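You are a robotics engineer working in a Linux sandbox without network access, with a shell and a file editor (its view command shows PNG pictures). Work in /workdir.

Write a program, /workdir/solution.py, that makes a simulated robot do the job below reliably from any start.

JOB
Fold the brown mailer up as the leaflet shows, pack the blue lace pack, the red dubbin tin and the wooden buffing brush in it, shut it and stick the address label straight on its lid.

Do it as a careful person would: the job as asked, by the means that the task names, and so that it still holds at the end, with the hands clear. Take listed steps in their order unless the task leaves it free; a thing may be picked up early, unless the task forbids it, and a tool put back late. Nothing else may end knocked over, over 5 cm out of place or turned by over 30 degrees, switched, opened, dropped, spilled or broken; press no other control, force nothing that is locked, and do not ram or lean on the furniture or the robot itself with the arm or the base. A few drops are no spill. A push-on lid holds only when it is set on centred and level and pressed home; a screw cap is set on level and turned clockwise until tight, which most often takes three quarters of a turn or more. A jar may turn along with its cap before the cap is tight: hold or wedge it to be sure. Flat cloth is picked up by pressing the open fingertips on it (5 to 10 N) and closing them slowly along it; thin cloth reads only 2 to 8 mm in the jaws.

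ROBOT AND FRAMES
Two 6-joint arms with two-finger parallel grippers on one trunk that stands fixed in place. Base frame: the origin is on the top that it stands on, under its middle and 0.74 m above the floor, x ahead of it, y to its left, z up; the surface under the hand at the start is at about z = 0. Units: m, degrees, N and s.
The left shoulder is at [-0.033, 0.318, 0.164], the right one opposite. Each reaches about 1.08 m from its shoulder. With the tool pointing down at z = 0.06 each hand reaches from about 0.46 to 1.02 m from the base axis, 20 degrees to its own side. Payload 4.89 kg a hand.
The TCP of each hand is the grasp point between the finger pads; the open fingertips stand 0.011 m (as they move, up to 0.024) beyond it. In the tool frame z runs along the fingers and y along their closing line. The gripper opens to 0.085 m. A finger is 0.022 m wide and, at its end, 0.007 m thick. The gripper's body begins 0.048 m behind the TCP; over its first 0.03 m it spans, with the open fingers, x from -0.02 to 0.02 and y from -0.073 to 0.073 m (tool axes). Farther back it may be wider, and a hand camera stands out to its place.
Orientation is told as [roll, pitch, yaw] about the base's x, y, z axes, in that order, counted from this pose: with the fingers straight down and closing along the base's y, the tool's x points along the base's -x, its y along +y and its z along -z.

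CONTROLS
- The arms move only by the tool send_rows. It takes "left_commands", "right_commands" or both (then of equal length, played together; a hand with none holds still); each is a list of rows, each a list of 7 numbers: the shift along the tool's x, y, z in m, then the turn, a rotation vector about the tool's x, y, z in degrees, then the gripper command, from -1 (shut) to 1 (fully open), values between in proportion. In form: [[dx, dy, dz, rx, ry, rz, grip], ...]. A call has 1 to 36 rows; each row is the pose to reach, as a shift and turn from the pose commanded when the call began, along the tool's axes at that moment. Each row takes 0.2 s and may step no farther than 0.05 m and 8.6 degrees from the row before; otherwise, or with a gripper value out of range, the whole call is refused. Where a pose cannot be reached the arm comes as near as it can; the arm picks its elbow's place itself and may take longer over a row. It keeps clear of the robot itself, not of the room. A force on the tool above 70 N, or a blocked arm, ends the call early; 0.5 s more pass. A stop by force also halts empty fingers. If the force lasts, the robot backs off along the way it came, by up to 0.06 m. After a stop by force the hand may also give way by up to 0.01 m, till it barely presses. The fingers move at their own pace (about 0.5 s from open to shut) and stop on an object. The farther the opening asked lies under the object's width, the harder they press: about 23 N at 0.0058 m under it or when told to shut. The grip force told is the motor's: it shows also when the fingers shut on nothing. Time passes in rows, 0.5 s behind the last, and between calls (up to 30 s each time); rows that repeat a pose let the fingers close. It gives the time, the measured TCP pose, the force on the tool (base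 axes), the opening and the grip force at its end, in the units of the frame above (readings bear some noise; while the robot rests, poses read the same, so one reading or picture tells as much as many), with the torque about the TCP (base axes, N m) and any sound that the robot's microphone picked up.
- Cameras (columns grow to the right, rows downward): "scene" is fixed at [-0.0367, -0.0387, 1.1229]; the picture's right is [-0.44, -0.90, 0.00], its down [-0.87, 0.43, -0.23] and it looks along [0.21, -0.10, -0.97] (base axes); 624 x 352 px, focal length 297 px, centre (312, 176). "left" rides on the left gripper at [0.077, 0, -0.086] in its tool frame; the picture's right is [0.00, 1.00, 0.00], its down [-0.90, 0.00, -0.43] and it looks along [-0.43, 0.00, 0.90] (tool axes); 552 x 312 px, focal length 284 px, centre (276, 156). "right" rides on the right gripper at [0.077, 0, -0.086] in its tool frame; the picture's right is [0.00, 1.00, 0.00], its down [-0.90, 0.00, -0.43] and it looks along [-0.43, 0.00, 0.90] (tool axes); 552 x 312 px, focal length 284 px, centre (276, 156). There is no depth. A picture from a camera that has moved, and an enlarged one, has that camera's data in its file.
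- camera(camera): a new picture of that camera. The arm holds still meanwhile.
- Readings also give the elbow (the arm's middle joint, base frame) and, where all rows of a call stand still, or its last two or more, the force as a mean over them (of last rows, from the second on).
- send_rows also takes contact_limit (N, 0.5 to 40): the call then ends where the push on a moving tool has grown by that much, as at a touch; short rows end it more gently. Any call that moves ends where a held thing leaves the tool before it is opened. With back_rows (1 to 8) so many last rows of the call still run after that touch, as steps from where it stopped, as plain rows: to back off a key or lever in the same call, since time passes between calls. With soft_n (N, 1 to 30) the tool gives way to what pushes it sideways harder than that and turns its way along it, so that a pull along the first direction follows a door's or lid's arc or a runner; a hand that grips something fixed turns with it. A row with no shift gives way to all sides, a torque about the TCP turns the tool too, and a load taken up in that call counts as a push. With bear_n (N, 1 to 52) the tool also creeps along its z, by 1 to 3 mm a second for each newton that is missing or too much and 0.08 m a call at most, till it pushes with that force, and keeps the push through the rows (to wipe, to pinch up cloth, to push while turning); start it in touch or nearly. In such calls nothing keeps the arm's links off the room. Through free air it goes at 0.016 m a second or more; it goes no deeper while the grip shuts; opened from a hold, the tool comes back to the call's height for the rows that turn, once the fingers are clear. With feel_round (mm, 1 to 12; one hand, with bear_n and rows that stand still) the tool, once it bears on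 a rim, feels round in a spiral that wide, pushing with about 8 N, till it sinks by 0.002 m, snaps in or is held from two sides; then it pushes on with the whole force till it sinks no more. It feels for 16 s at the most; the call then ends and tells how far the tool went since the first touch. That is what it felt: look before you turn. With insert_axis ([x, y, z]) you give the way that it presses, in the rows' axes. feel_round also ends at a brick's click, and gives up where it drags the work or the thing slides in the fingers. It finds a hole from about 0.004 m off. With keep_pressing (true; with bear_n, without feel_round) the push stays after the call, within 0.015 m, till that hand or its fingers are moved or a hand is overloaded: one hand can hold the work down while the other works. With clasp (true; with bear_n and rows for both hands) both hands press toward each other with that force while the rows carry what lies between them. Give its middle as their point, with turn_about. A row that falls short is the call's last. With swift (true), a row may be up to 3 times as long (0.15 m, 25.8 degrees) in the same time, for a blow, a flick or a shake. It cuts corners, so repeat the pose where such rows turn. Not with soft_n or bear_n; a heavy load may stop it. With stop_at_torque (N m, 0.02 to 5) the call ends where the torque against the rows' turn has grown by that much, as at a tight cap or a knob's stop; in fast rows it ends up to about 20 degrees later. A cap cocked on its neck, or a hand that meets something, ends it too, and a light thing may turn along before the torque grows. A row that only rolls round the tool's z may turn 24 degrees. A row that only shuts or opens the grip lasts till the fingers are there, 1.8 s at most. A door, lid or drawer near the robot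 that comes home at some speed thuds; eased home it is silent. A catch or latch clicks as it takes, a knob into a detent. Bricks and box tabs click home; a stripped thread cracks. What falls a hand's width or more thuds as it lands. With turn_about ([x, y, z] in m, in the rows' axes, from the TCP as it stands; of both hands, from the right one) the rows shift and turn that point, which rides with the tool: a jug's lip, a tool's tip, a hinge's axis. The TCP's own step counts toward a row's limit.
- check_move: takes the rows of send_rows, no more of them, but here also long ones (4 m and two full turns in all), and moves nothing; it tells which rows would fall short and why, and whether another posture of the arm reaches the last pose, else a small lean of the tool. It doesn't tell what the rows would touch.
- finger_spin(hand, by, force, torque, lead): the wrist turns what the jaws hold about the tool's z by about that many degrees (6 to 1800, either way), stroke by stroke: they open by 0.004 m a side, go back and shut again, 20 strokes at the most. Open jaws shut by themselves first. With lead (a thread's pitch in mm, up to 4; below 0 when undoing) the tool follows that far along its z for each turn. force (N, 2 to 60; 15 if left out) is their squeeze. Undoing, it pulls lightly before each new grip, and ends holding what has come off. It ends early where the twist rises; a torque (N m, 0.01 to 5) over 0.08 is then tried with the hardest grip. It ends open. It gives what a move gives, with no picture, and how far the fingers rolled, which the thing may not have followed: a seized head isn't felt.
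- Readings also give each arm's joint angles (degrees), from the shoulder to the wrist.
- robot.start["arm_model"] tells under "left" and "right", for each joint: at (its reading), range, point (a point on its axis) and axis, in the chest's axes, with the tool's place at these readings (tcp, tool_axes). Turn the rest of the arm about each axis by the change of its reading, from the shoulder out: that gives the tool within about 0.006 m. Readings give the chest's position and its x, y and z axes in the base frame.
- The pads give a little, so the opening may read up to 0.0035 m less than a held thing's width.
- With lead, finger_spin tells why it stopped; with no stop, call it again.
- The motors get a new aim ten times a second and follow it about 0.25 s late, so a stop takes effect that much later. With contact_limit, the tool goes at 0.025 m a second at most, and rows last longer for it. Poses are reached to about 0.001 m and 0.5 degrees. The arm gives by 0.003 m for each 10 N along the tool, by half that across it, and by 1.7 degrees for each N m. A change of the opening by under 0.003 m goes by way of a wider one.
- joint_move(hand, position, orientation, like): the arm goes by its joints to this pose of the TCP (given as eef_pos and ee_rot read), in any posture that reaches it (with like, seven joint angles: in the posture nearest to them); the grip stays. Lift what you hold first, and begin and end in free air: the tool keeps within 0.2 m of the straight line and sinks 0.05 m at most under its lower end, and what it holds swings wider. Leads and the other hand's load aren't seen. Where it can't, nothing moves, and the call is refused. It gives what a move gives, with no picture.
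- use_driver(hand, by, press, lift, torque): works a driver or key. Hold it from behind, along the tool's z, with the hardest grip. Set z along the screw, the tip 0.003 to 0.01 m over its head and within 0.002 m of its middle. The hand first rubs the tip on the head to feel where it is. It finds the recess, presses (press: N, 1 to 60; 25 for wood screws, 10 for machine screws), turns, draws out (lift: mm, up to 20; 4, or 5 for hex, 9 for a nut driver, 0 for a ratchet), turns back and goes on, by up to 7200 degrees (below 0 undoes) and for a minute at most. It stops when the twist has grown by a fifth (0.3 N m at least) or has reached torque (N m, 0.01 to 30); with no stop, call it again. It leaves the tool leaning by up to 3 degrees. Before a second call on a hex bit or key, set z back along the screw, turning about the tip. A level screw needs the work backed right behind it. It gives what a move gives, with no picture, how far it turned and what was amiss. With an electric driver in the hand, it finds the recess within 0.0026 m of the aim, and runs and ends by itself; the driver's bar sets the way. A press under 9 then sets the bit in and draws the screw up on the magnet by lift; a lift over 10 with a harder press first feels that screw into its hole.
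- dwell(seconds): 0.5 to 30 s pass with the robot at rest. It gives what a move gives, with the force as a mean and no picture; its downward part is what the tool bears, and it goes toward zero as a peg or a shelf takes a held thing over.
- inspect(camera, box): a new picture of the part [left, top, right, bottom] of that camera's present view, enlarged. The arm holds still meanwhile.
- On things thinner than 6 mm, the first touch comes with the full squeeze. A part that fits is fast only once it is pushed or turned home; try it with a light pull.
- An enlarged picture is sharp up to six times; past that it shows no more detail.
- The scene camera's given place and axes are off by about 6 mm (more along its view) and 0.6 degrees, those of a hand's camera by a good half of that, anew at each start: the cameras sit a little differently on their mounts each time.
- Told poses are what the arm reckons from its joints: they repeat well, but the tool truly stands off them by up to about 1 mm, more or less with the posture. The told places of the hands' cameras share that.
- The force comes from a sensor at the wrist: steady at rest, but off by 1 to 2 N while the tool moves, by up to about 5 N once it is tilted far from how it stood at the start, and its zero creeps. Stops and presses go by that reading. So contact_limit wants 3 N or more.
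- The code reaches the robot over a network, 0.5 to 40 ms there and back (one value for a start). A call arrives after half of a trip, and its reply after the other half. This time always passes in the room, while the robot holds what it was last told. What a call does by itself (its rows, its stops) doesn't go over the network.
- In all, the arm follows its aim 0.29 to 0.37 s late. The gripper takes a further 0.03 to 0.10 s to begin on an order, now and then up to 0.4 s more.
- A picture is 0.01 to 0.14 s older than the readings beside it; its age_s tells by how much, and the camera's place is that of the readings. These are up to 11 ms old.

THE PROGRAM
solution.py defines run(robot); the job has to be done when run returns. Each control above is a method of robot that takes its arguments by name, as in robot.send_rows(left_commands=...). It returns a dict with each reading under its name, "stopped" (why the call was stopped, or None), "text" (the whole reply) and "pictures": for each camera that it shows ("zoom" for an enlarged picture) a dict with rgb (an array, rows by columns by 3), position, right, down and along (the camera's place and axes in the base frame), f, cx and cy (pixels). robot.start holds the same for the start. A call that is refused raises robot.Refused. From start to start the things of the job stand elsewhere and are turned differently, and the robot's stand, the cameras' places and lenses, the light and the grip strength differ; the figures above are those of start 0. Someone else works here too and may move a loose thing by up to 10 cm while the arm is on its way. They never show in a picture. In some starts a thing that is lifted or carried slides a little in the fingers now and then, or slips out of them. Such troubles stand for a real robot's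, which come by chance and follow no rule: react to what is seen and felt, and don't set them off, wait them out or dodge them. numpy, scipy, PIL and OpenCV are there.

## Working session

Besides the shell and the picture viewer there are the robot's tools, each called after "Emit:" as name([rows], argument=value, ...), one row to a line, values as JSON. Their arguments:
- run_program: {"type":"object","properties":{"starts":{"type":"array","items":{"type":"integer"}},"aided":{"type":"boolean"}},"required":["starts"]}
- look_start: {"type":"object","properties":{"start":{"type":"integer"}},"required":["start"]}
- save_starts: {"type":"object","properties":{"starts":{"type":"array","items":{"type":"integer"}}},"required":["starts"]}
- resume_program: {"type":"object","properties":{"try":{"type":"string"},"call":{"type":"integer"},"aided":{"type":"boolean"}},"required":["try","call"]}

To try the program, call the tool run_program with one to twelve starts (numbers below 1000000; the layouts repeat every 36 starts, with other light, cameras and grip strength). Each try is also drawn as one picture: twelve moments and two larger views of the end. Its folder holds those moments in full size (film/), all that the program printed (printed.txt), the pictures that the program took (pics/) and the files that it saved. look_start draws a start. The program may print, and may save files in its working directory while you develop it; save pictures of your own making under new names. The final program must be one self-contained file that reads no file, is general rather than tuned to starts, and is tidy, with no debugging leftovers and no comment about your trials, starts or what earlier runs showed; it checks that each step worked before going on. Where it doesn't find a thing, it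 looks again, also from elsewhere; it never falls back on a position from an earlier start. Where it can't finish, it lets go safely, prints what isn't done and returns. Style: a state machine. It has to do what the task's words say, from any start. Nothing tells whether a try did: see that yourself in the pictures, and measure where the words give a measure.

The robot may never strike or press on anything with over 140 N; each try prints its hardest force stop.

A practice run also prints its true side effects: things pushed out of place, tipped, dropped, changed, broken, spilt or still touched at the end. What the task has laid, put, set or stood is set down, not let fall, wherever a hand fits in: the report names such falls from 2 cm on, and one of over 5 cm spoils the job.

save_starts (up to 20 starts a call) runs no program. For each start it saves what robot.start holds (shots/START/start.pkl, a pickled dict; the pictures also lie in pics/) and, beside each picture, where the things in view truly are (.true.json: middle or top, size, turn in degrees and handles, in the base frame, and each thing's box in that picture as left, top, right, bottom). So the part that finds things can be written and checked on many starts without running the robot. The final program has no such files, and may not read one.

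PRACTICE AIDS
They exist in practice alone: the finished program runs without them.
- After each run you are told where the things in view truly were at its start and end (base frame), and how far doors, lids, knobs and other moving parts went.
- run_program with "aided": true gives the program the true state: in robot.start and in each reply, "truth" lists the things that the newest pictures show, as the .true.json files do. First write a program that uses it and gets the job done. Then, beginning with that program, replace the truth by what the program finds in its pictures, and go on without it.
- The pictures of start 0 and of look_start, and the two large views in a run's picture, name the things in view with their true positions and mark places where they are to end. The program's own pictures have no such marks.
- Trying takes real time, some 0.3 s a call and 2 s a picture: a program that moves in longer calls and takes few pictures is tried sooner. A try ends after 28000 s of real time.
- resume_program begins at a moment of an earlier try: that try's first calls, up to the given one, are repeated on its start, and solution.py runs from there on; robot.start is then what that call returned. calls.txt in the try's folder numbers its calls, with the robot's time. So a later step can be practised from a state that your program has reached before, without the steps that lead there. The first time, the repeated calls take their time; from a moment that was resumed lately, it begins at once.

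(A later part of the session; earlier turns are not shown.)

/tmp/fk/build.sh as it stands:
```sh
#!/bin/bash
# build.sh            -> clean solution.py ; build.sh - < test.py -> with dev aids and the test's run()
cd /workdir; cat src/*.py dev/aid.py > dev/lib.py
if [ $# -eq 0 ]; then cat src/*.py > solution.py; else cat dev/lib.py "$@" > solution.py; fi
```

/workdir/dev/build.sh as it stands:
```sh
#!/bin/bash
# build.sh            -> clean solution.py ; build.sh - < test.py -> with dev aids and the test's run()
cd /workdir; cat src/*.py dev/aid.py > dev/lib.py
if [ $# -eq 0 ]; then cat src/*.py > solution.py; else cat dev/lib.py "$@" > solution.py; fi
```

```bash
cd /workdir; dev/build.sh dev/t_rec.py; python -m pyflakes solution.py 2>/dev/null | head; python -c "import ast;ast.parse(open('solution.py').read())"; cat dev/t_rec.py; cat src/h_job.py
```

```text
import pickle, traceback, sys
def V(v): return ','.join('%.0f' % x for x in v)
class Rec(Spy):
    """Records every reply, for replay."""
    def __init__(s, robot):
        s.replies, s.pics, s.job = [], [], None
        s.out, s.rep = open('trace.txt', 'w'), open('replies.pkl', 'wb')
        Spy.__init__(s, robot)
    def note(s, r):
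        Spy.note(s, r)
        bare = {k: v for k, v in r.items() if k not in ('pictures', 'text')}
        bare['pictures'] = {c: {k: v for k, v in p.items() if k != 'rgb'} for c, p in (r.get('pictures') or {}).items()}
        pickle.dump(bare, s.rep); s.rep.flush()
        for n in s.fresh: SEEN[n] = s.calls
        j = s.job
        for c, p in bare['pictures'].items():
            e = dict(call=s.calls + 1, cam=c, tag='/'.join(f.name for f in traceback.extract_stack()[-9:-3] if '<' not in f.name), pic=p, true=dict(TRUE), fresh=list(s.fresh))
            if j: e.update(at={h: j.rig.at(h) for h in HANDS}, aim=dict(j.rig.aim), gap=dict(j.rig.gap), prior=j.room.mailer, folds=dict(j.room.folds), angles=dict(j.room.angles))
            s.pics.append(e)
        if r.get('stopped') and 'as was asked' not in r['stopped']: s.say('   #%d stop: %s' % (s.calls + 1, r['stopped'][:90]))
        if r.get('heard'): s.say('   #%d heard %s' % (s.calls + 1, r['heard']))
        return r
    def say(s, text): print(text, file=s.out, flush=True)
SEEN = {}
def errors(j):
    room, out = j.room, ''
    if room.mailer is None: return ''
    if 'brown mailer' in TRUE:
        e = spot_of(inv(true_pose('brown mailer')) @ room.mailer)
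        if norm(e * (1, 1, 2)) > 2.5: out += ' ERR(%s)%s' % (V(e), '' if j.robot.calls - SEEN['brown mailer'] < 3 else 'old')
    return out
def traced(j, name):
    state = getattr(j, name)
    def wrapper():
        R, room = j.robot, j.room
        if name in ('plan', 'verify'):
            pickle.dump(dict(room=room, lenses=j.eyes.lenses, mounts=j.eyes.mounts, aim=j.rig.aim, gap=j.rig.gap, state=name,
                             job={k: getattr(j, k) for k in ('itinerary', 'way', 'hauls_made', 'setbacks')}), open('s%d.pkl' % R.calls, 'wb'))
        head, c0, p0, way, haul = '#%d t%.0f %s' % (R.calls, j.rig.reading['clock'], name), time.process_time(), len(R.pics), j.way, j.haul
        if name == 'drag': head += ' %s%s to %s' % (haul[0][0], '@' if 'push' in haul[1].legs else '_' if 'on' in haul[1].legs else '>', V(spot_of(haul[2][-1])))
        elif way and name not in ('plan', 'verify', 'recover'): head += ' ' + way.hand[0]
        try:
            return state()
        except Exception as e:
            head += ' !!%s: %s [%s]' % (type(e).__name__, str(e)[:110], '/'.join(f.name for f in traceback.extract_tb(e.__traceback__)[2:7]))
            raise
        finally:
            if name == 'survey' and room.mailer is not None:
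                head += ' table %s walls %s %s' % (V(room.table.ravel()), V(room.walls.ravel()), [V(b.frame[:2, 3]) for k, b in room.blocks.items() if 'clut' in k])
                for n in room.frames:
                    try: head += ' %s(%s)' % (SHORT(n), V(wrap(spot_of(room.frames[n]) - true_spot(n), np.array([1e9, 1e9, 180])))) if n != 'label' else ''
                    except KeyError: head += ' %s@%s' % (SHORT(n), V(spot_of(room.frames[n])))
            if name in ('plan', 'survey') and room.mailer is not None: head += ' @' + V(spot_of(room.mailer))
            if name != 'drag': head += errors(j)
            if name == 'verify':
                last = j.__dict__.setdefault('last', {})
                for n in PANELS:
                    t, m = TRUE.get(n, {}).get('now'), room.angles.get(n, 0)
                    if abs((t or m) - last.get(n, 0)) > 4: head += ' %s=%s%s' % (SHORT(n), '%.0f' % t if t is not None else '', '/%.0f' % m if t is None or abs(m - t) > 4 else ''); last[n] = t or m
                for n in [NAMES[x] for x in way.step.result if x in NAMES] + ['address label'] * (way.step.name in ('label', 'smooth')):
                    if n in TRUE: head += ' %s t%s' % (V(spot_of(inv(true_pose('brown mailer')) @ true_pose(n))), TRUE[n].get('tilt'))
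                if j.label_spot: head += ' label ' + V(j.label_spot)
            R.say(head + ' p%d c%.0f' % (len(R.pics) - p0, time.process_time() - c0))
            pickle.dump(R.pics, open('log.pkl', 'wb'))
    wrapper.__name__ = name
    return wrapper
def instrument(j):
    j.robot.job = j
    for name in ['survey', 'plan', 'drag', 'stow', 'stick', 'verify', 'recover', 'finish'] + [f.__name__ for f in j.steps.values()]:
        setattr(j, name, traced(j, name))
    j.steps = {k: getattr(j, f.__name__) for k, f in j.steps.items()}
class Here(pickle.Unpickler):
    def find_class(s, m, n): return globals()[n] if n in globals() and not m.startswith(('numpy', 'builtins')) else super().find_class(m, n)
RESUME = None
def restore(R, path):
    S = Here(open(path, 'rb')).load()
    R.start = dict(R.dwell(seconds=0.5), pictures={c: R.camera(camera=c)['pictures'][c] for c in ('scene', 'left', 'right')})
    j = Job(R); j.room.__dict__.update(S['room'].__dict__); j.__dict__.update(S['job']); j.surveyed = True
    j.eyes.lenses, j.eyes.mounts, j.eyes.newest = S['lenses'], S['mounts'], {}; j.rig.gap = S['gap']
    instrument(j); j.survey = getattr(j, S['state'])
    return j
def run(robot):
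    import types
    m = sys.modules[Room.__module__] = types.ModuleType(Room.__module__); m.__dict__.update(globals())
    R = Rec(robot)
    if RESUME: j = restore(R, RESUME)
    else: j = Job(R); instrument(j)
    j.run()
    print('t%.0f calls %d pics %d cpu %.0f' % (j.rig.reading['clock'], R.calls, len(R.pics), time.process_time()))


# --------------------------------------------------------------------------
# The job, as a state machine
# --------------------------------------------------------------------------

TRIES = 8  # setbacks in a row after which the job is given up
PAPER = 0.15  # the least that the fingers' gap reads with the label between them
TASKS = {"left inner wall": "fold up the left side", "right inner wall": "fold up the right side",
         **{name: f"pack the {name}" for name in GOODS},
         "lid": "shut the mailer", "label": "stick the label on", "smoothing": "press the label down"}


class Job:
    """Each state is a method that returns the next one:

    survey -> plan -> (drag -> plan) -> one of the steps -> verify -> plan ... -> finish

    A Trouble in any of them leads to recover, which frees the hands and goes back to survey,
    verify or plan, or on to finish where it has come too often."""

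    def __init__(self, robot):
        self.robot, self.room = robot, Room()
        self.rig = Rig(robot, self.room)
        self.eyes = Eyes(self.rig, self.room)
        self.itinerary, self.way, self.haul, self.tried = [], None, None, None
        self.surveyed, self.hauls_made, self.setbacks, self.label_spot = False, 0, 0, None
        self.steps = {"front wall": self.front_wall, "lift lid": self.lift_lid, "back wall": self.back_wall,
                      "ears": self.ears, "side": self.side, "pack": self.pick, "wing": self.wing, "shut": self.shut,
                      "label": self.peel, "smooth": self.smooth}

    def run(self):
        state = self.survey
        while state:
            try:
                state = state()
            except (Trouble, self.robot.Refused, ValueError, LookupError) as trouble:
                print(f"{state.__name__}: {trouble}")
                self.note(trouble)
                state = self.recover if self.setbacks < 3 * TRIES else self.finish

    def note(self, trouble):
        room = self.room
        self.setbacks += TRIES if isinstance(trouble, Lost) else 1
        room.tight += 4 * isinstance(trouble, Cramped)
        if self.tried and not isinstance(trouble, Moved):
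            cost = 1000 if isinstance(trouble, Cramped) else 200 * bool(self.tried.helps)
            room.shunned.append((self.tried.name, spot_of(room.mailer), cost))
        self.tried = None

    # ---- Parts that the states share

    def placed(self, keys):
        return [(self.room.mailer @ T, gap) for T, gap in keys]

    def play(self, hand, keys, speed=80.0, **options):
        return self.rig.move({hand: self.placed(keys)}, speed, **options)

    def arrive(self, strokes, alone=False):
        self.rig.travel({hand: self.placed(stroke.keys()) for hand, stroke in strokes.items()}, alone)

    def take_hold(self, hand, stroke, force=25.0):
        self.play(hand, stroke.legs["come"])
        if "on" in stroke.legs:
            self.rig.press(hand, self.placed(stroke.legs["on"])[0], force)
        if "shut" in stroke.legs:
            self.rig.fingers(hand, 0)

    def let_go(self, hand, stroke):
        if "shut" in stroke.legs:
            self.rig.fingers(hand, stroke.legs["leave"][0][1])
        self.play(hand, stroke.legs["leave"], 150)

    def begin(self, job="hold", force=25.0):
        """Both hands come to the mailer and the helper takes hold. Returns the working hand and its legs."""
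        way = self.way
        self.arrive({way.helper: way.helps[job], way.hand: way.work})
        self.eyes.check_mailer()
        self.take_hold(way.helper, way.helps[job], force)
        self.eyes.check_mailer(**{"front wall": 90} if "shut" in way.helps[job].legs else {})
        self.rig.rehearse(way.hand, self.placed(way.work.keys(way.step.helps[job][1])))
        way.begun = True
        return way.hand, way.legs

    def deliver(self):
        """Takes what the hand holds to the mailer, also where that has been moved meanwhile."""
        way, room = self.way, self.room
        for _ in range(3):
            self.arrive({way.hand: way.work})
            before = spot_of(room.mailer)
            self.eyes.find_mailer()
            if spot_distance(spot_of(room.mailer), before) < 12:
                return
            refit = rate_step(room, [way.step.only(way.work)], room.mailer[None], 0)[1][0]
            if refit is None:
                break
            way.helps = refit.helps
        raise Moved("the mailer has moved")

    def end(self):
        self.let_go(self.way.helper, self.way.helps["hold"])
        return self.verify

    # ---- The states

    def survey(self):
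        self.eyes.survey()
        self.surveyed = True
        return self.plan

    def plan(self):
        room = self.room
        stage = next((steps for steps in (folding_steps, packing_steps, closing_steps) if steps(room, room.folds)), None)
        if stage is None:
            return self.finish
        expected = spot_of(room.mailer)
        self.eyes.find_mailer()
        if not self.itinerary or spot_distance(spot_of(room.mailer), expected) > 25:
            self.itinerary = plan_stage(room, stage)
        result, aim = self.itinerary[0]
        steps = [step for step in stage(room, room.folds) if result in (None, step.result)]
        self.haul, self.way = plan_step(room, steps, 900 if self.hauls_made else 400, aim)
        if self.haul:
            return self.drag
        if self.way:
            self.hauls_made, self.tried = 0, self.way.step
            return self.steps[self.way.step.name]
        if room.tight <= SNUG:
            raise Trouble("there is no room for the hands")
        self.itinerary, room.tight = [], room.tight - 4
        return self.plan

    def drag(self):
        rig, (hand, stroke, frames) = self.rig, self.haul
        self.hauls_made += 1
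        if self.hauls_made > 16:
            raise Trouble("the mailer does not come to where there is room")
        over, gap = stroke.keys()[0]
        rig.travel({hand: [(frame @ over, gap) for frame in frames]})
        self.eyes.check_mailer()
        if "push" in stroke.legs:
            self.play(hand, stroke.legs["come"])
            on, held = self.placed(stroke.legs["on"])[0], stroke.legs["push"][0][0]
            level = 0.0 if self.room.folds else rig.feel(hand, on) + 1
            poses = [shifted(T, level * Z) for T in (on[0], *(frames @ held))]
        elif stroke.only_presses():
            self.take_hold(hand, stroke, 16)
            places = apply(frames, stroke.bears[0])
            poses = shifted(rig.aim[hand], (places[1:] - places[0]) / CREEP)
        else:
            self.take_hold(hand, stroke)
            poses = frames[1:] @ inv(self.room.mailer) @ rig.aim[hand]
        keys = [(T, 0.0 if "shut" in stroke.legs else gap) for T in poses]
        if stroke.only_presses():
            rig.slide(hand, keys, 14)
        else:
            rig.move({hand: keys}, 85)
        self.room.mailer, self.haul = frames[-1], None
        self.let_go(hand, stroke)
        return self.plan

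    def front_wall(self):
        rig, (hand, legs) = self.rig, self.begin(force=30)
        self.play(hand, legs["come"])
        level = rig.feel(hand, self.placed(legs["on"])[0]) * Z
        for name, speed in (("aside", 70), ("lift", 12), ("fold", 50), ("leave", 100)):
            rig.move({hand: [(shifted(T, level), gap) for T, gap in self.placed(legs[name])]}, speed)
            if name == "fold":
                rig.dwell(8)
        return self.end()

    def lift_lid(self):
        helper, hold, tip = self.way.helper, self.way.helps["hold"], self.way.helps.get("tip")
        hand, legs = self.begin("tip" if tip else "hold")
        if tip:
            self.play(helper, tip.legs["tip"], 30)
        self.play(hand, legs["come"] + legs["rest"])
        if tip:
            self.play(helper, tip.legs["shut"], 30)
            self.let_go(helper, tip)
            self.arrive({helper: hold}, alone=True)
            self.take_hold(helper, hold)
        self.play(hand, legs["lift"], 125)
        self.rig.dwell(5)
        self.play(hand, legs["leave"], 150)
        return self.end()

    def back_wall(self):
        hand, legs = self.begin()
        self.play(hand, legs["come"] + legs["fold"], 120)
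        self.rig.dwell(11)
        self.play(hand, legs["leave"], 150)
        return self.end()

    def ears(self):
        hand, legs = self.begin()
        self.play(hand, legs["come"] + legs["sweep"] + legs["leave"], 125)
        return self.end()

    def side(self):
        (hand, legs), helper, hold = self.begin(), self.way.helper, self.way.helps["hold"]
        self.play(hand, legs["come"] + legs["stand"] + legs["beside"], 130)
        self.play(helper, hold.legs["tip"], 30)
        self.play(hand, legs["under"], 125)
        self.play(helper, hold.legs["shut"], 30)
        self.play(hand, legs["lift"], 125)
        self.play(hand, legs["roll"], 40)
        self.latch(hand, legs["leave"])
        return self.end()

    def latch(self, hand, leave):
        """The fingers bring the tabs over their slots, and the palm presses them home."""
        rig = self.rig
        rig.heard = ""
        astride = self.placed(leave)[0][0]
        for gap in (8.0, 7.0, 6.0):
            rig.fingers(hand, gap)
            rig.nudge(hand, -22 * Z, 20, settle=6)
            rig.move({hand: [(rig.at(hand), gap)]})
            rig.fingers(hand, 14)
            rig.move({hand: [(astride, 14)]})
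            if "click" in rig.heard:
                break
        rig.fingers(hand, 35)
        self.play(hand, leave, 150)
        if "click" not in rig.heard:
            raise Trouble("the tabs did not click")

    def pick(self):
        rig, room, way = self.rig, self.room, self.way
        hand, (name,) = way.hand, way.step.result
        fetch, (width, length, height) = way.work.fetch.changed(inv(room.frames[name])), GOODS[name]
        for _ in range(2):
            rig.travel({hand: fetch.changed(room.frames[name]).keys() + self.placed(way.work.keys())})
            if self.eyes.find_thing(name, 2.5) > 20:
                raise Moved(f"the {name} has moved")
        fingertips = apply(room.frames[name] @ fetch.legs["come"][-1][0], dots((-12, 12), (-width / 2 - 22, width / 2 + 22), 20))
        ledge = max(room.level_at(tip) for tip in fingertips) - room.frames[name][2, 3]
        way.taken = fetch.changed(shifted(room.frames[name], max(ledge - 3, 0) * Z)).legs
        rig.move({hand: way.taken["come"]}, 80)
        way.begun = True
        rig.fingers(hand, 0)
        if not 12 < rig.opening(hand) < width + 8:
            raise Trouble(f"the fingers did not shut on the {name}")
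        middles = [(0, y, height / 2) for y in np.linspace(-1, 1, 3) * (length - width) / 2]
        rig.loads[hand] = apply(inv(goods_grip(name)), middles), 28
        del room.blocks[name]
        rig.move({hand: way.taken["leave"]}, 80)
        return self.stow

    def stow(self):
        rig, way = self.rig, self.way
        hand, legs, (name,) = way.hand, way.legs, way.step.result
        self.deliver()
        if rig.opening(hand) < 12:
            raise Trouble(f"the {name} has slipped out")
        self.play(hand, legs["come"], 70)
        self.play(hand, legs["down"], 25, contact_limit=8)
        del rig.loads[hand]
        self.room.frames[name] = self.room.mailer @ pose((*PACKED_AT[name], CARD))
        rig.fingers(hand, legs["leave"][0][1])
        self.play(hand, legs["leave"][1:], 80)
        return self.verify

    def wing(self):
        hand, legs = self.begin()
        self.play(hand, legs["fold"], 70)
        self.rig.dwell(4)
        self.play(hand, legs["leave"], 100)
        return self.end()

    def shut(self):
        rig, (hand, legs) = self.rig, self.begin()
        self.play(hand, legs["take"], 120)
        rig.fingers(hand, 0)
        self.play(hand, legs["crease"], 40)
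        rig.dwell(2)
        self.play(hand, legs["ease"], 60)
        rig.fingers(hand, 30)
        for name, speed in (("over", 120), ("guide", 45), ("close", 40)):
            self.play(hand, legs[name], speed)
        rig.dwell(4)
        self.play(hand, legs["leave"], 100)
        return self.end()

    def peel(self):
        rig, room, way = self.rig, self.room, self.way
        hand, fetch = way.hand, way.work.fetch.changed(inv(room.frames["label"]))
        self.eyes.look_at(apply(room.frames["feeder"], FIGURES["feeder"].marks), 220, [hand])
        if self.eyes.find_thing("feeder", 1.8) > 12:
            raise Moved("the feeder has moved")
        peel = fetch.changed(room.frames["label"])
        rig.travel({hand: peel.keys() + self.placed(way.work.keys())})
        self.eyes.check_feeder(hand)
        rig.rehearse(hand, peel.keys())
        rig.move({hand: peel.legs["come"]}, 60)
        rig.fingers(hand, 0)
        rig.move({hand: peel.legs["peel"]}, 30)
        rig.move({hand: peel.legs["leave"]}, 80)
        if rig.opening(hand) < PAPER:
            raise Trouble("the fingers did not get the label")
        way.begun, way.taken = True, peel.legs
        rig.loads[hand] = apply(inv(fetch.legs["come"][-1][0]), dots((-25, 25), (-22, 22), -10)), 38
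        return self.stick

    def stick(self):
        way = self.way
        self.deliver()
        del self.rig.loads[way.hand]
        self.play(way.hand, way.legs["come"] + way.legs["lay"], 45, settle=2)
        if self.rig.try_travel({way.helper: self.placed(way.helps["hold"].keys())}, alone=True):
            self.take_hold(way.helper, way.helps["hold"], 15)
        self.play(way.hand, way.legs["free"], 15)
        self.play(way.hand, way.legs["leave"], 25)
        self.rig.back_off(way.helper, 0)
        return self.verify

    def smooth(self):
        rig, hand, legs = self.rig, self.way.hand, self.way.legs
        self.arrive({hand: self.way.work})
        self.eyes.check_mailer()
        for T, gap in self.placed(legs["dabs"]):
            rig.move({hand: [(shifted(T, 14 * Z), gap)]}, 60, settle=2)
            rig.press(hand, (T, gap), 12)
            rig.move({hand: [(shifted(T, 14 * Z), gap)]})
        self.play(hand, legs["leave"])
        return self.verify

    def verify(self):
        room, step, self.way = self.room, self.way.step, None
        if step.name == "pack":
            worked = self.eyes.sees_packed(*step.result)
        elif step.name == "ears":
            worked = self.eyes.sees_ears_in(step.result)
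        elif step.name in ("label", "smooth"):
            self.label_spot = self.eyes.find_stuck_label()
            worked = self.label_spot is not None
        else:
            worked = self.eyes.sees_folded(step.result)
        if not worked:
            raise Trouble(f"the step '{step.name}' did not work")
        room.folds.update(step.result)
        for name in step.result:
            room.blocks.pop(name, None)
        self.itinerary, self.setbacks, self.tried = self.itinerary[1:], 0, None
        room.tight = min(room.tight, TIGHT) if self.itinerary else TIGHT
        return self.plan

    def recover(self):
        way, self.itinerary, self.hauls_made = self.way, [], 0
        if self.rig.loads:
            self.put_back(way)
        for wider, hand in itertools.product((16, 0), (way.hand, way.helper) if way else HANDS):
            self.rig.back_off(hand, wider)
        if self.setbacks >= TRIES:
            return self.finish
        return self.verify if way and way.begun else self.plan if self.surveyed else self.survey

    def put_back(self, way):
        """What the hand still holds is set down where it was taken, or else straight below."""
        rig, hand, (name,) = self.rig, way.hand, way.step.result
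        holds = name == "label" or rig.opening(hand) > 12
        if holds:
            rig.try_travel({hand: way.taken["leave"]})
        del rig.loads[hand]
        if name in GOODS:
            self.room.put(name, spot_of(rig.aim[hand] @ inv(goods_grip(name))))
        if holds:
            rig.nudge(hand, (way.taken["come"][-1][0][2, 3] - rig.aim[hand][2, 3]) * Z, contact_limit=6)

    def finish(self):
        undone = [task for flag, task in TASKS.items() if flag not in self.room.folds]
        if self.label_spot and abs(self.label_spot[2]) > 5:
            undone.append(f"set the label straight (it is {abs(self.label_spot[2]):.0f} degrees off)")
        print("Not done: " + "; ".join(undone) if undone else "The parcel is packed, shut and labelled.")


def run(robot):
    Job(robot).run()
```

Emit:
run_program(starts=[150,155,157,162,167,154,168,169,171,172,178,166], aided=true)

```text
start 150: the program ran to its end; ended at 961 s after 501 calls; force stops 0; side effects: kit laces broken; picture: runs/085_start150/film.png
truly, at the start (base frame, m): brown mailer middle [0.169, -0.24, 0.002], turned 131.0 degrees; blue lace pack middle [0.146, -0.641, 0.018], turned 149.0 degrees; red dubbin tin middle [0.101, -0.719, 0.018], turned 145.0 degrees; wooden buffing brush middle [0.064, -0.801, 0.019], turned 156.0 degrees; address label middle [0.116, 0.056, 0.075], turned -78.0 degrees; goods board middle [0.105, -0.721, 0.005], turned 153.0 degrees; mailer leaflet middle [0.58, -0.274, 0.133], turned -94.0 degrees; brown mailer front wall middle [0.243, -0.177, 0.002], turned to 0.0 degrees (shut 90.0, open 0.0); brown mailer left front ear middle [0.324, -0.274, 0.002], turned to -0.0 degrees (shut 90.0, open 0.0); label feeder middle [0.152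, 0.063, 0.038], turned -78.0 degrees; brown mailer right front ear middle [0.16, -0.081, 0.002], turned to -0.0 degrees (shut 90.0, open 0.0); brown mailer left lid wing middle [0.101, -0.457, 0.002], turned to 0.0 degrees (shut 90.0, open 0.0); brown mailer left outer wall middle [0.261, -0.348, 0.002], turned to -0.0 degrees (shut 90.0, open 0.0)
truly, at the end (base frame, m): address label middle [0.437, 0.234, 0.078], turned 59.0 degrees; brown mailer lid middle [0.43, 0.218, 0.076], turned to 91.3 degrees (shut 90.0, open 0.0); brown mailer right wall top middle [0.481, 0.304, 0.079], turned to 86.3 degrees (shut 90.0, open 0.0); brown mailer left wall top middle [0.378, 0.132, 0.079], turned to 88.0 degrees (shut 90.0, open 0.0); brown mailer right lid wing middle [0.476, 0.297, 0.047], turned to 90.2 degrees (shut 90.0, open 0.0); brown mailer back wall middle [0.38, 0.248, 0.04], turned to 91.0 degrees (shut 90.0, open 0.0); brown mailer tuck flap middle [0.478, 0.189, 0.039], turned to 88.4 degrees (shut 90.0, open 0.0); brown mailer front wall middle [0.481, 0.187, 0.04], turned to 89.2 degrees (shut 90.0, open 0.0); brown mailer right inner wall middle [0.48, 0.3, 0.041], turned to 93.1 degrees (shut 90.0, open 0.0); brown mailer right outer wall middle [0.483, 0.306, 0.04], turned to 89.7 degrees (shut 90.0, open 0.0); brown mailer left lid wing middle [0.381, 0.14, 0.047], turned to 90.4 degrees (shut 90.0, open 0.0); brown mailer left inner wall middle [0.38, 0.135, 0.041], turned to 91.5 degrees (shut 90.0, open 0.0); brown mailer left outer wall middle [0.377, 0.129, 0.04], turned to 89.7 degrees (shut 90.0, open 0.0); label feeder middle [0.152, 0.063, 0.038], turned -78.0 degrees; mailer leaflet middle [0.581, -0.274, 0.133], turned -94.0 degrees
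truly, parts that move: brown mailer front wall turns from 90 (shut) to 0 (open) degrees: 0 at the start, 0 to 145.6 on the way, 89.2 at the end; brown mailer left front ear turns from 90 (shut) to 0 (open) degrees: -0 at the start, -24.7 to 90 on the way, 89.5 at the end; brown mailer right front ear turns from 90 (shut) to 0 (open) degrees: -0 at the start, -24.7 to 90 on the way, 89.5 at the end; brown mailer left lid wing turns from 90 (shut) to 0 (open) degrees: 0 at the start, -4.6 to 156.9 on the way, 90.4 at the end; brown mailer left outer wall turns from 90 (shut) to 0 (open) degrees: -0 at the start, -0 to 90.3 on the way, 89.7 at the end; brown mailer right outer wall turns from 90 (shut) to 0 (open) degrees: -0 at the start, -0 to 90.3 on the way, 89.7 at the end; brown mailer right back ear turns from 90 (shut) to 0 (open) degrees: 0 at the start, -29.3 to 90 on the way, 89.5 at the end; brown mailer back wall turns from 90 (shut) to 0 (open) degrees: -0 at the start, -0 to 148.5 on the way, 91 at the end
The parcel is packed, shut and labelled.
t961 calls 501 pics 180 cpu 226

start 155: the program ran to its end; ended at 803 s after 469 calls; force stops 1, the hardest at 70 N; side effects: none; picture: runs/085_start155/film.png
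truly, at the start (base frame, m): brown mailer middle [0.183, -0.243, 0.002], turned 114.0 degrees; blue lace pack middle [0.174, 0.279, 0.018], turned -168.0 degrees; brown mailer inside top [0.179, -0.245, 0.003], turned 114.0 degrees; red dubbin tin middle [0.194, 0.192, 0.018], turned -172.0 degrees; wooden buffing brush middle [0.224, 0.107, 0.019], turned -161.0 degrees; address label middle [0.222, -0.58, 0.075], turned 83.0 degrees; brown mailer left inner wall middle [0.273, -0.449, 0.002], turned to 0.0 degrees (shut 90.0, open 0.0); brown mailer left wall top middle [0.257, -0.411, 0.002], turned to 0.0 degrees (shut 90.0, open 0.0); brown mailer left front ear middle [0.322, -0.32, 0.002], turned to -0.0 degrees (shut 90.0, open 0.0); brown mailer left outer wall middle [0.24, -0.373, 0.002], turned to -0.0 degrees (shut 90.0, open 0.0); label feeder middle [0.185, -0.576, 0.038], turned 83.0 degrees; brown mailer front wall middle [0.272, -0.204, 0.002], turned to 0.0 degrees (shut 90.0, open 0.0); brown mailer left back ear middle [0.146, -0.398, 0.002], turned to 0.0 degrees (shut 90.0, open 0.0); brown mailer right outer wall middle [0.125, -0.113, 0.002], turned to -0.0 degrees (shut 90.0, open 0.0); brown mailer right inner wall middle [0.092, -0.037, 0.002], turned to 0.0 degrees (shut 90.0, open 0.0); brown mailer back wall middle [0.093, -0.283, 0.002], turned to -0.0 degrees (shut 90.0, open 0.0)
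truly, at the end (base frame, m): address label middle [0.295, -0.171, 0.078], turned 3.0 degrees; brown mailer lid middle [0.283, -0.173, 0.076], turned to 91.3 degrees (shut 90.0, open 0.0); brown mailer right wall top middle [0.383, -0.167, 0.078], turned to 93.0 degrees (shut 90.0, open 0.0); brown mailer left wall top middle [0.183, -0.179, 0.079], turned to 90.7 degrees (shut 90.0, open 0.0); brown mailer right lid wing middle [0.375, -0.166, 0.047], turned to 90.0 degrees (shut 90.0, open 0.0); brown mailer back wall middle [0.28, -0.115, 0.04], turned to 91.0 degrees (shut 90.0, open 0.0); brown mailer tuck flap middle [0.286, -0.229, 0.039], turned to 88.3 degrees (shut 90.0, open 0.0); brown mailer front wall middle [0.287, -0.234, 0.04], turned to 87.1 degrees (shut 90.0, open 0.0); brown mailer right inner wall middle [0.379, -0.168, 0.04], turned to 86.5 degrees (shut 90.0, open 0.0); brown mailer right outer wall middle [0.387, -0.167, 0.04], turned to 89.7 degrees (shut 90.0, open 0.0); brown mailer right front ear middle [0.385, -0.202, 0.04], turned to 89.5 degrees (shut 90.0, open 0.0); brown mailer left lid wing middle [0.191, -0.176, 0.047], turned to 90.1 degrees (shut 90.0, open 0.0); brown mailer left inner wall middle [0.187, -0.178, 0.041], turned to 88.8 degrees (shut 90.0, open 0.0); brown mailer left outer wall middle [0.18, -0.179, 0.04], turned to 89.7 degrees (shut 90.0, open 0.0); label feeder middle [0.185, -0.576, 0.038], turned 82.0 degrees; goods board middle [0.193, 0.194, 0.005], turned -164.0 degrees
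truly, parts that move: brown mailer left inner wall turns from 90 (shut) to 0 (open) degrees: 0 at the start, 0 to 100.2 on the way, 88.8 at the end; brown mailer left wall top turns from 90 (shut) to 0 (open) degrees: 0 at the start, -0.9 to 93.2 on the way, 90.7 at the end; brown mailer left front ear turns from 90 (shut) to 0 (open) degrees: -0 at the start, -28 to 90 on the way, 89.5 at the end; brown mailer left outer wall turns from 90 (shut) to 0 (open) degrees: -0 at the start, -0 to 90.3 on the way, 89.7 at the end; brown mailer front wall turns from 90 (shut) to 0 (open) degrees: 0 at the start, 0 to 147.3 on the way, 87.1 at the end; brown mailer left back ear turns from 90 (shut) to 0 (open) degrees: 0 at the start, -34.6 to 90 on the way, 89.5 at the end; brown mailer right outer wall turns from 90 (shut) to 0 (open) degrees: -0 at the start, -0.1 to 90.3 on the way, 89.7 at the end; brown mailer right inner wall turns from 90 (shut) to 0 (open) degrees: 0 at the start, 0 to 99.7 on the way, 86.5 at the end
side: the arm stopped: stopped in row 7 (right hand): the force on the tool passed its limit at 70 N (the readings are from after the stop); the commanded pose is now the measured one
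pick: the fingers did not shut on the dubbin tin
verify: the step 'pack' did not work
The parcel is packed, shut and labelled.
t803 calls 469 pics 183 cpu 106

start 157: the program ran to its end; ended at 994 s after 506 calls; force stops 0; side effects: none; picture: runs/085_start157/film.png
truly, at the start (base frame, m): brown mailer middle [0.199, -0.214, 0.002], turned -157.0 degrees; blue lace pack middle [0.19, -0.811, 0.018], turned 37.0 degrees; brown mailer inside top [0.2, -0.218, 0.003], turned -157.0 degrees; red dubbin tin middle [0.135, -0.74, 0.018], turned 33.0 degrees; wooden buffing brush middle [0.072, -0.675, 0.019], turned 44.0 degrees; address label middle [0.114, 0.091, 0.075], turned -83.0 degrees; goods board middle [0.131, -0.743, 0.005], turned 41.0 degrees; mailer leaflet middle [0.584, -0.293, 0.133], turned -88.0 degrees; brown mailer left inner wall middle [0.406, -0.126, 0.002], turned to 0.0 degrees (shut 90.0, open 0.0); brown mailer left wall top middle [0.368, -0.142, 0.002], turned to 0.0 degrees (shut 90.0, open 0.0); brown mailer left outer wall middle [0.329, -0.159, 0.002], turned to -0.0 degrees (shut 90.0, open 0.0); brown mailer left front ear middle [0.278, -0.076, 0.002], turned to -0.0 degrees (shut 90.0, open 0.0); brown mailer left back ear middle [0.352, -0.253, 0.002], turned to 0.0 degrees (shut 90.0, open 0.0)
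truly, at the end (base frame, m): address label middle [0.413, 0.225, 0.078], turned 60.0 degrees; brown mailer lid middle [0.409, 0.213, 0.076], turned to 91.3 degrees (shut 90.0, open 0.0); brown mailer right wall top middle [0.462, 0.298, 0.079], turned to 89.8 degrees (shut 90.0, open 0.0); brown mailer left wall top middle [0.357, 0.127, 0.079], turned to 88.0 degrees (shut 90.0, open 0.0); brown mailer right lid wing middle [0.456, 0.292, 0.047], turned to 89.6 degrees (shut 90.0, open 0.0); brown mailer back wall middle [0.36, 0.243, 0.04], turned to 91.0 degrees (shut 90.0, open 0.0); brown mailer tuck flap middle [0.458, 0.183, 0.039], turned to 88.4 degrees (shut 90.0, open 0.0); brown mailer front wall middle [0.46, 0.181, 0.04], turned to 89.2 degrees (shut 90.0, open 0.0); brown mailer right inner wall middle [0.46, 0.295, 0.041], turned to 89.6 degrees (shut 90.0, open 0.0); brown mailer right outer wall middle [0.464, 0.301, 0.04], turned to 89.7 degrees (shut 90.0, open 0.0); brown mailer left lid wing middle [0.36, 0.135, 0.047], turned to 89.8 degrees (shut 90.0, open 0.0); brown mailer left inner wall middle [0.359, 0.131, 0.041], turned to 91.5 degrees (shut 90.0, open 0.0); brown mailer left outer wall middle [0.355, 0.124, 0.04], turned to 89.7 degrees (shut 90.0, open 0.0); label feeder middle [0.15, 0.095, 0.038], turned -83.0 degrees; mailer leaflet middle [0.584, -0.293, 0.133], turned -88.0 degrees
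truly, parts that move: brown mailer left inner wall turns from 90 (shut) to 0 (open) degrees: 0 at the start, 0 to 110.4 on the way, 91.5 at the end; brown mailer left wall top turns from 90 (shut) to 0 (open) degrees: 0 at the start, -0.9 to 90 on the way, 88 at the end; brown mailer left outer wall turns from 90 (shut) to 0 (open) degrees: -0 at the start, -0 to 90.3 on the way, 89.7 at the end; brown mailer left front ear turns from 90 (shut) to 0 (open) degrees: -0 at the start, -27.9 to 90 on the way, 89.5 at the end; brown mailer left back ear turns from 90 (shut) to 0 (open) degrees: 0 at the start, -29.4 to 90 on the way, 89.5 at the end; brown mailer front wall turns from 90 (shut) to 0 (open) degrees: 0 at the start, 0 to 146.8 on the way, 89.2 at the end; brown mailer right front ear turns from 90 (shut) to 0 (open) degrees: -0 at the start, -27.9 to 90 on the way, 89.5 at the end; brown mailer right outer wall turns from 90 (shut) to 0 (open) degrees: -0 at the start, -0.2 to 90.3 on the way, 89.7 at the end
pick: the fingers did not shut on the dubbin tin
verify: the step 'pack' did not work
The parcel is packed, shut and labelled.
t994 calls 506 pics 176 cpu 244

start 162: the program ran to its end; ended at 1143 s after 604 calls; force stops 0; side effects: none; picture: runs/085_start162/film.png
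truly, at the start (base frame, m): brown mailer middle [0.11, -0.203, 0.002], turned -119.0 degrees; blue lace pack middle [0.047, -0.714, 0.018], turned -58.0 degrees; brown mailer inside top [0.114, -0.205, 0.003], turned -119.0 degrees; red dubbin tin middle [0.123, -0.666, 0.018], turned -62.0 degrees; wooden buffing brush middle [0.193, -0.609, 0.019], turned -51.0 degrees; address label middle [0.035, 0.141, 0.075], turned -74.0 degrees; mailer leaflet middle [0.532, -0.223, 0.133], turned -91.0 degrees; goods board middle [0.12, -0.662, 0.005], turned -54.0 degrees; brown mailer left lid wing middle [0.338, -0.19, 0.002], turned to 0.0 degrees (shut 90.0, open 0.0); brown mailer left back ear middle [0.256, -0.138, 0.002], turned to 0.0 degrees (shut 90.0, open 0.0); brown mailer left inner wall middle [0.219, -0.005, 0.002], turned to 0.0 degrees (shut 90.0, open 0.0); brown mailer left wall top middle [0.199, -0.042, 0.002], turned to 0.0 degrees (shut 90.0, open 0.0); brown mailer left outer wall middle [0.179, -0.078, 0.002], turned to -0.0 degrees (shut 90.0, open 0.0); brown mailer lid middle [0.28, -0.296, 0.002], turned to -0.0 degrees (shut 90.0, open 0.0); brown mailer back wall middle [0.196, -0.25, 0.002], turned to -0.0 degrees (shut 90.0, open 0.0); brown mailer tuck flap middle [0.361, -0.34, 0.002], turned to -0.0 degrees (shut 90.0, open 0.0)
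truly, at the end (base frame, m): address label middle [0.393, 0.162, 0.078], turned -149.0 degrees; brown mailer lid middle [0.405, 0.174, 0.076], turned to 91.6 degrees (shut 90.0, open 0.0); brown mailer right wall top middle [0.319, 0.123, 0.079], turned to 87.2 degrees (shut 90.0, open 0.0); brown mailer left wall top middle [0.491, 0.226, 0.078], turned to 92.8 degrees (shut 90.0, open 0.0); brown mailer right lid wing middle [0.327, 0.125, 0.047], turned to 89.6 degrees (shut 90.0, open 0.0); brown mailer back wall middle [0.435, 0.124, 0.04], turned to 90.7 degrees (shut 90.0, open 0.0); brown mailer tuck flap middle [0.376, 0.223, 0.039], turned to 87.9 degrees (shut 90.0, open 0.0); brown mailer front wall middle [0.373, 0.228, 0.04], turned to 84.7 degrees (shut 90.0, open 0.0); brown mailer right inner wall middle [0.322, 0.125, 0.041], turned to 92.2 degrees (shut 90.0, open 0.0); brown mailer right outer wall middle [0.316, 0.122, 0.04], turned to 89.7 degrees (shut 90.0, open 0.0); brown mailer right front ear middle [0.3, 0.154, 0.041], turned to 89.5 degrees (shut 90.0, open 0.0); brown mailer left lid wing middle [0.485, 0.219, 0.047], turned to 89.6 degrees (shut 90.0, open 0.0); brown mailer left inner wall middle [0.488, 0.224, 0.04], turned to 86.6 degrees (shut 90.0, open 0.0); brown mailer left outer wall middle [0.494, 0.227, 0.04], turned to 89.7 degrees (shut 90.0, open 0.0); label feeder middle [0.07, 0.151, 0.038], turned -74.0 degrees; mailer leaflet middle [0.532, -0.223, 0.133], turned -91.0 degrees
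truly, parts that move: brown mailer left lid wing turns from 90 (shut) to 0 (open) degrees: 0 at the start, 0 to 158.7 on the way, 89.6 at the end; brown mailer left back ear turns from 90 (shut) to 0 (open) degrees: 0 at the start, -35.4 to 90 on the way, 89.5 at the end; brown mailer left inner wall turns from 90 (shut) to 0 (open) degrees: 0 at the start, 0 to 103.3 on the way, 86.6 at the end; brown mailer left wall top turns from 90 (shut) to 0 (open) degrees: 0 at the start, 0 to 94.6 on the way, 92.8 at the end; brown mailer left outer wall turns from 90 (shut) to 0 (open) degrees: -0 at the start, -0 to 90.3 on the way, 89.7 at the end; brown mailer lid turns from 90 (shut) to 0 (open) degrees: -0 at the start, -4.2 to 91.6 on the way, 91.6 at the end; brown mailer back wall turns from 90 (shut) to 0 (open) degrees: -0 at the start, -0 to 149.9 on the way, 90.7 at the end; brown mailer tuck flap turns from 90 (shut) to 0 (open) degrees: -0 at the start, -0 to 114.1 on the way, 87.9 at the end
verify: the step 'front wall' did not work
verify: the step 'front wall' did not work
The parcel is packed, shut and labelled.
t1142 calls 604 pics 219 cpu 366

start 167: the program ran to its end; ended at 1031 s after 558 calls; force stops 0; side effects: none; picture: runs/085_start167/film.png
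truly, at the start (base frame, m): brown mailer middle [0.07, -0.22, 0.002], turned -87.0 degrees; blue lace pack middle [0.324, -0.642, 0.018], turned -27.0 degrees; brown mailer inside top [0.074, -0.22, 0.003], turned -87.0 degrees; red dubbin tin middle [0.364, -0.561, 0.018], turned -31.0 degrees; wooden buffing brush middle [0.395, -0.476, 0.019], turned -20.0 degrees; address label middle [0.133, 0.189, 0.075], turned -122.0 degrees; mailer leaflet middle [0.549, -0.17, 0.133], turned -83.0 degrees; brown mailer tuck flap middle [0.356, -0.205, 0.002], turned to -0.0 degrees (shut 90.0, open 0.0); goods board middle [0.359, -0.559, 0.005], turned -23.0 degrees; brown mailer left lid wing middle [0.257, -0.089, 0.002], turned to 0.0 degrees (shut 90.0, open 0.0); brown mailer lid middle [0.263, -0.21, 0.002], turned to -0.0 degrees (shut 90.0, open 0.0)
truly, at the end (base frame, m): address label middle [0.285, 0.052, 0.078], turned 47.0 degrees; brown mailer lid middle [0.277, 0.04, 0.076], turned to 91.3 degrees (shut 90.0, open 0.0); brown mailer right wall top middle [0.347, 0.112, 0.079], turned to 87.8 degrees (shut 90.0, open 0.0); brown mailer left wall top middle [0.208, -0.032, 0.079], turned to 90.0 degrees (shut 90.0, open 0.0); brown mailer back wall middle [0.235, 0.08, 0.04], turned to 91.0 degrees (shut 90.0, open 0.0); brown mailer right lid wing middle [0.34, 0.108, 0.047], turned to 89.6 degrees (shut 90.0, open 0.0); brown mailer tuck flap middle [0.318, 0.001, 0.039], turned to 88.3 degrees (shut 90.0, open 0.0); brown mailer front wall middle [0.321, -0.001, 0.04], turned to 88.8 degrees (shut 90.0, open 0.0); brown mailer right inner wall middle [0.344, 0.11, 0.041], turned to 91.7 degrees (shut 90.0, open 0.0); brown mailer right outer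 wall middle [0.349, 0.115, 0.04], turned to 89.7 degrees (shut 90.0, open 0.0); brown mailer left lid wing middle [0.212, -0.025, 0.047], turned to 89.5 degrees (shut 90.0, open 0.0); brown mailer left inner wall middle [0.211, -0.03, 0.041], turned to 89.5 degrees (shut 90.0, open 0.0); brown mailer left outer wall middle [0.206, -0.035, 0.04], turned to 89.7 degrees (shut 90.0, open 0.0); label feeder middle [0.165, 0.169, 0.038], turned -122.0 degrees; mailer leaflet middle [0.549, -0.17, 0.133], turned -83.0 degrees; goods board middle [0.366, -0.559, 0.005], turned -23.0 degrees
truly, parts that move: brown mailer tuck flap turns from 90 (shut) to 0 (open) degrees: -0 at the start, -0.1 to 114.1 on the way, 88.3 at the end; brown mailer left lid wing turns from 90 (shut) to 0 (open) degrees: 0 at the start, 0 to 155.5 on the way, 89.5 at the end; brown mailer lid turns from 90 (shut) to 0 (open) degrees: -0 at the start, -4.5 to 91.3 on the way, 91.3 at the end; brown mailer left back ear turns from 90 (shut) to 0 (open) degrees: 0 at the start, -41.3 to 90 on the way, 89.5 at the end; brown mailer back wall turns from 90 (shut) to 0 (open) degrees: -0 at the start, -0 to 151.3 on the way, 91 at the end; brown mailer left inner wall turns from 90 (shut) to 0 (open) degrees: 0 at the start, 0 to 102.1 on the way, 89.5 at the end; brown mailer left wall top turns from 90 (shut) to 0 (open) degrees: 0 at the start, 0 to 91.5 on the way, 90 at the end; brown mailer right lid wing turns from 90 (shut) to 0 (open) degrees: 0 at the start, 0 to 155.2 on the way, 89.6 at the end
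stow: what the hand held has slipped out
verify: the step 'pack' did not work
pick: the fingers did not shut on the dubbin tin
verify: the step 'pack' did not work
The parcel is packed, shut and labelled.
t1031 calls 558 pics 207 cpu 204

start 154: the program ran to its end; ended at 945 s after 494 calls; force stops 1, the hardest at 70 N; side effects: kit laces broken; picture: runs/085_start154/film.png
truly, at the start (base frame, m): brown mailer middle [0.13, -0.205, 0.002], turned -122.0 degrees; blue lace pack middle [0.414, -0.576, 0.018], turned 102.0 degrees; brown mailer inside top [0.134, -0.208, 0.003], turned -122.0 degrees; red dubbin tin middle [0.326, -0.595, 0.018], turned 98.0 degrees; wooden buffing brush middle [0.24, -0.625, 0.019], turned 109.0 degrees; address label middle [0.097, 0.149, 0.075], turned -82.0 degrees; mailer leaflet middle [0.549, -0.173, 0.133], turned -96.0 degrees; brown mailer left lid wing middle [0.358, -0.204, 0.002], turned to 0.0 degrees (shut 90.0, open 0.0); brown mailer left inner wall middle [0.248, -0.014, 0.002], turned to 0.0 degrees (shut 90.0, open 0.0); brown mailer left back ear middle [0.278, -0.148, 0.002], turned to 0.0 degrees (shut 90.0, open 0.0); brown mailer left wall top middle [0.227, -0.049, 0.002], turned to 0.0 degrees (shut 90.0, open 0.0); brown mailer left outer wall middle [0.205, -0.085, 0.002], turned to -0.0 degrees (shut 90.0, open 0.0); goods board middle [0.327, -0.6, 0.005], turned 106.0 degrees; brown mailer lid middle [0.295, -0.307, 0.002], turned to -0.0 degrees (shut 90.0, open 0.0); label feeder middle [0.134, 0.155, 0.038], turned -82.0 degrees; brown mailer back wall middle [0.213, -0.257, 0.002], turned to -0.0 degrees (shut 90.0, open 0.0)
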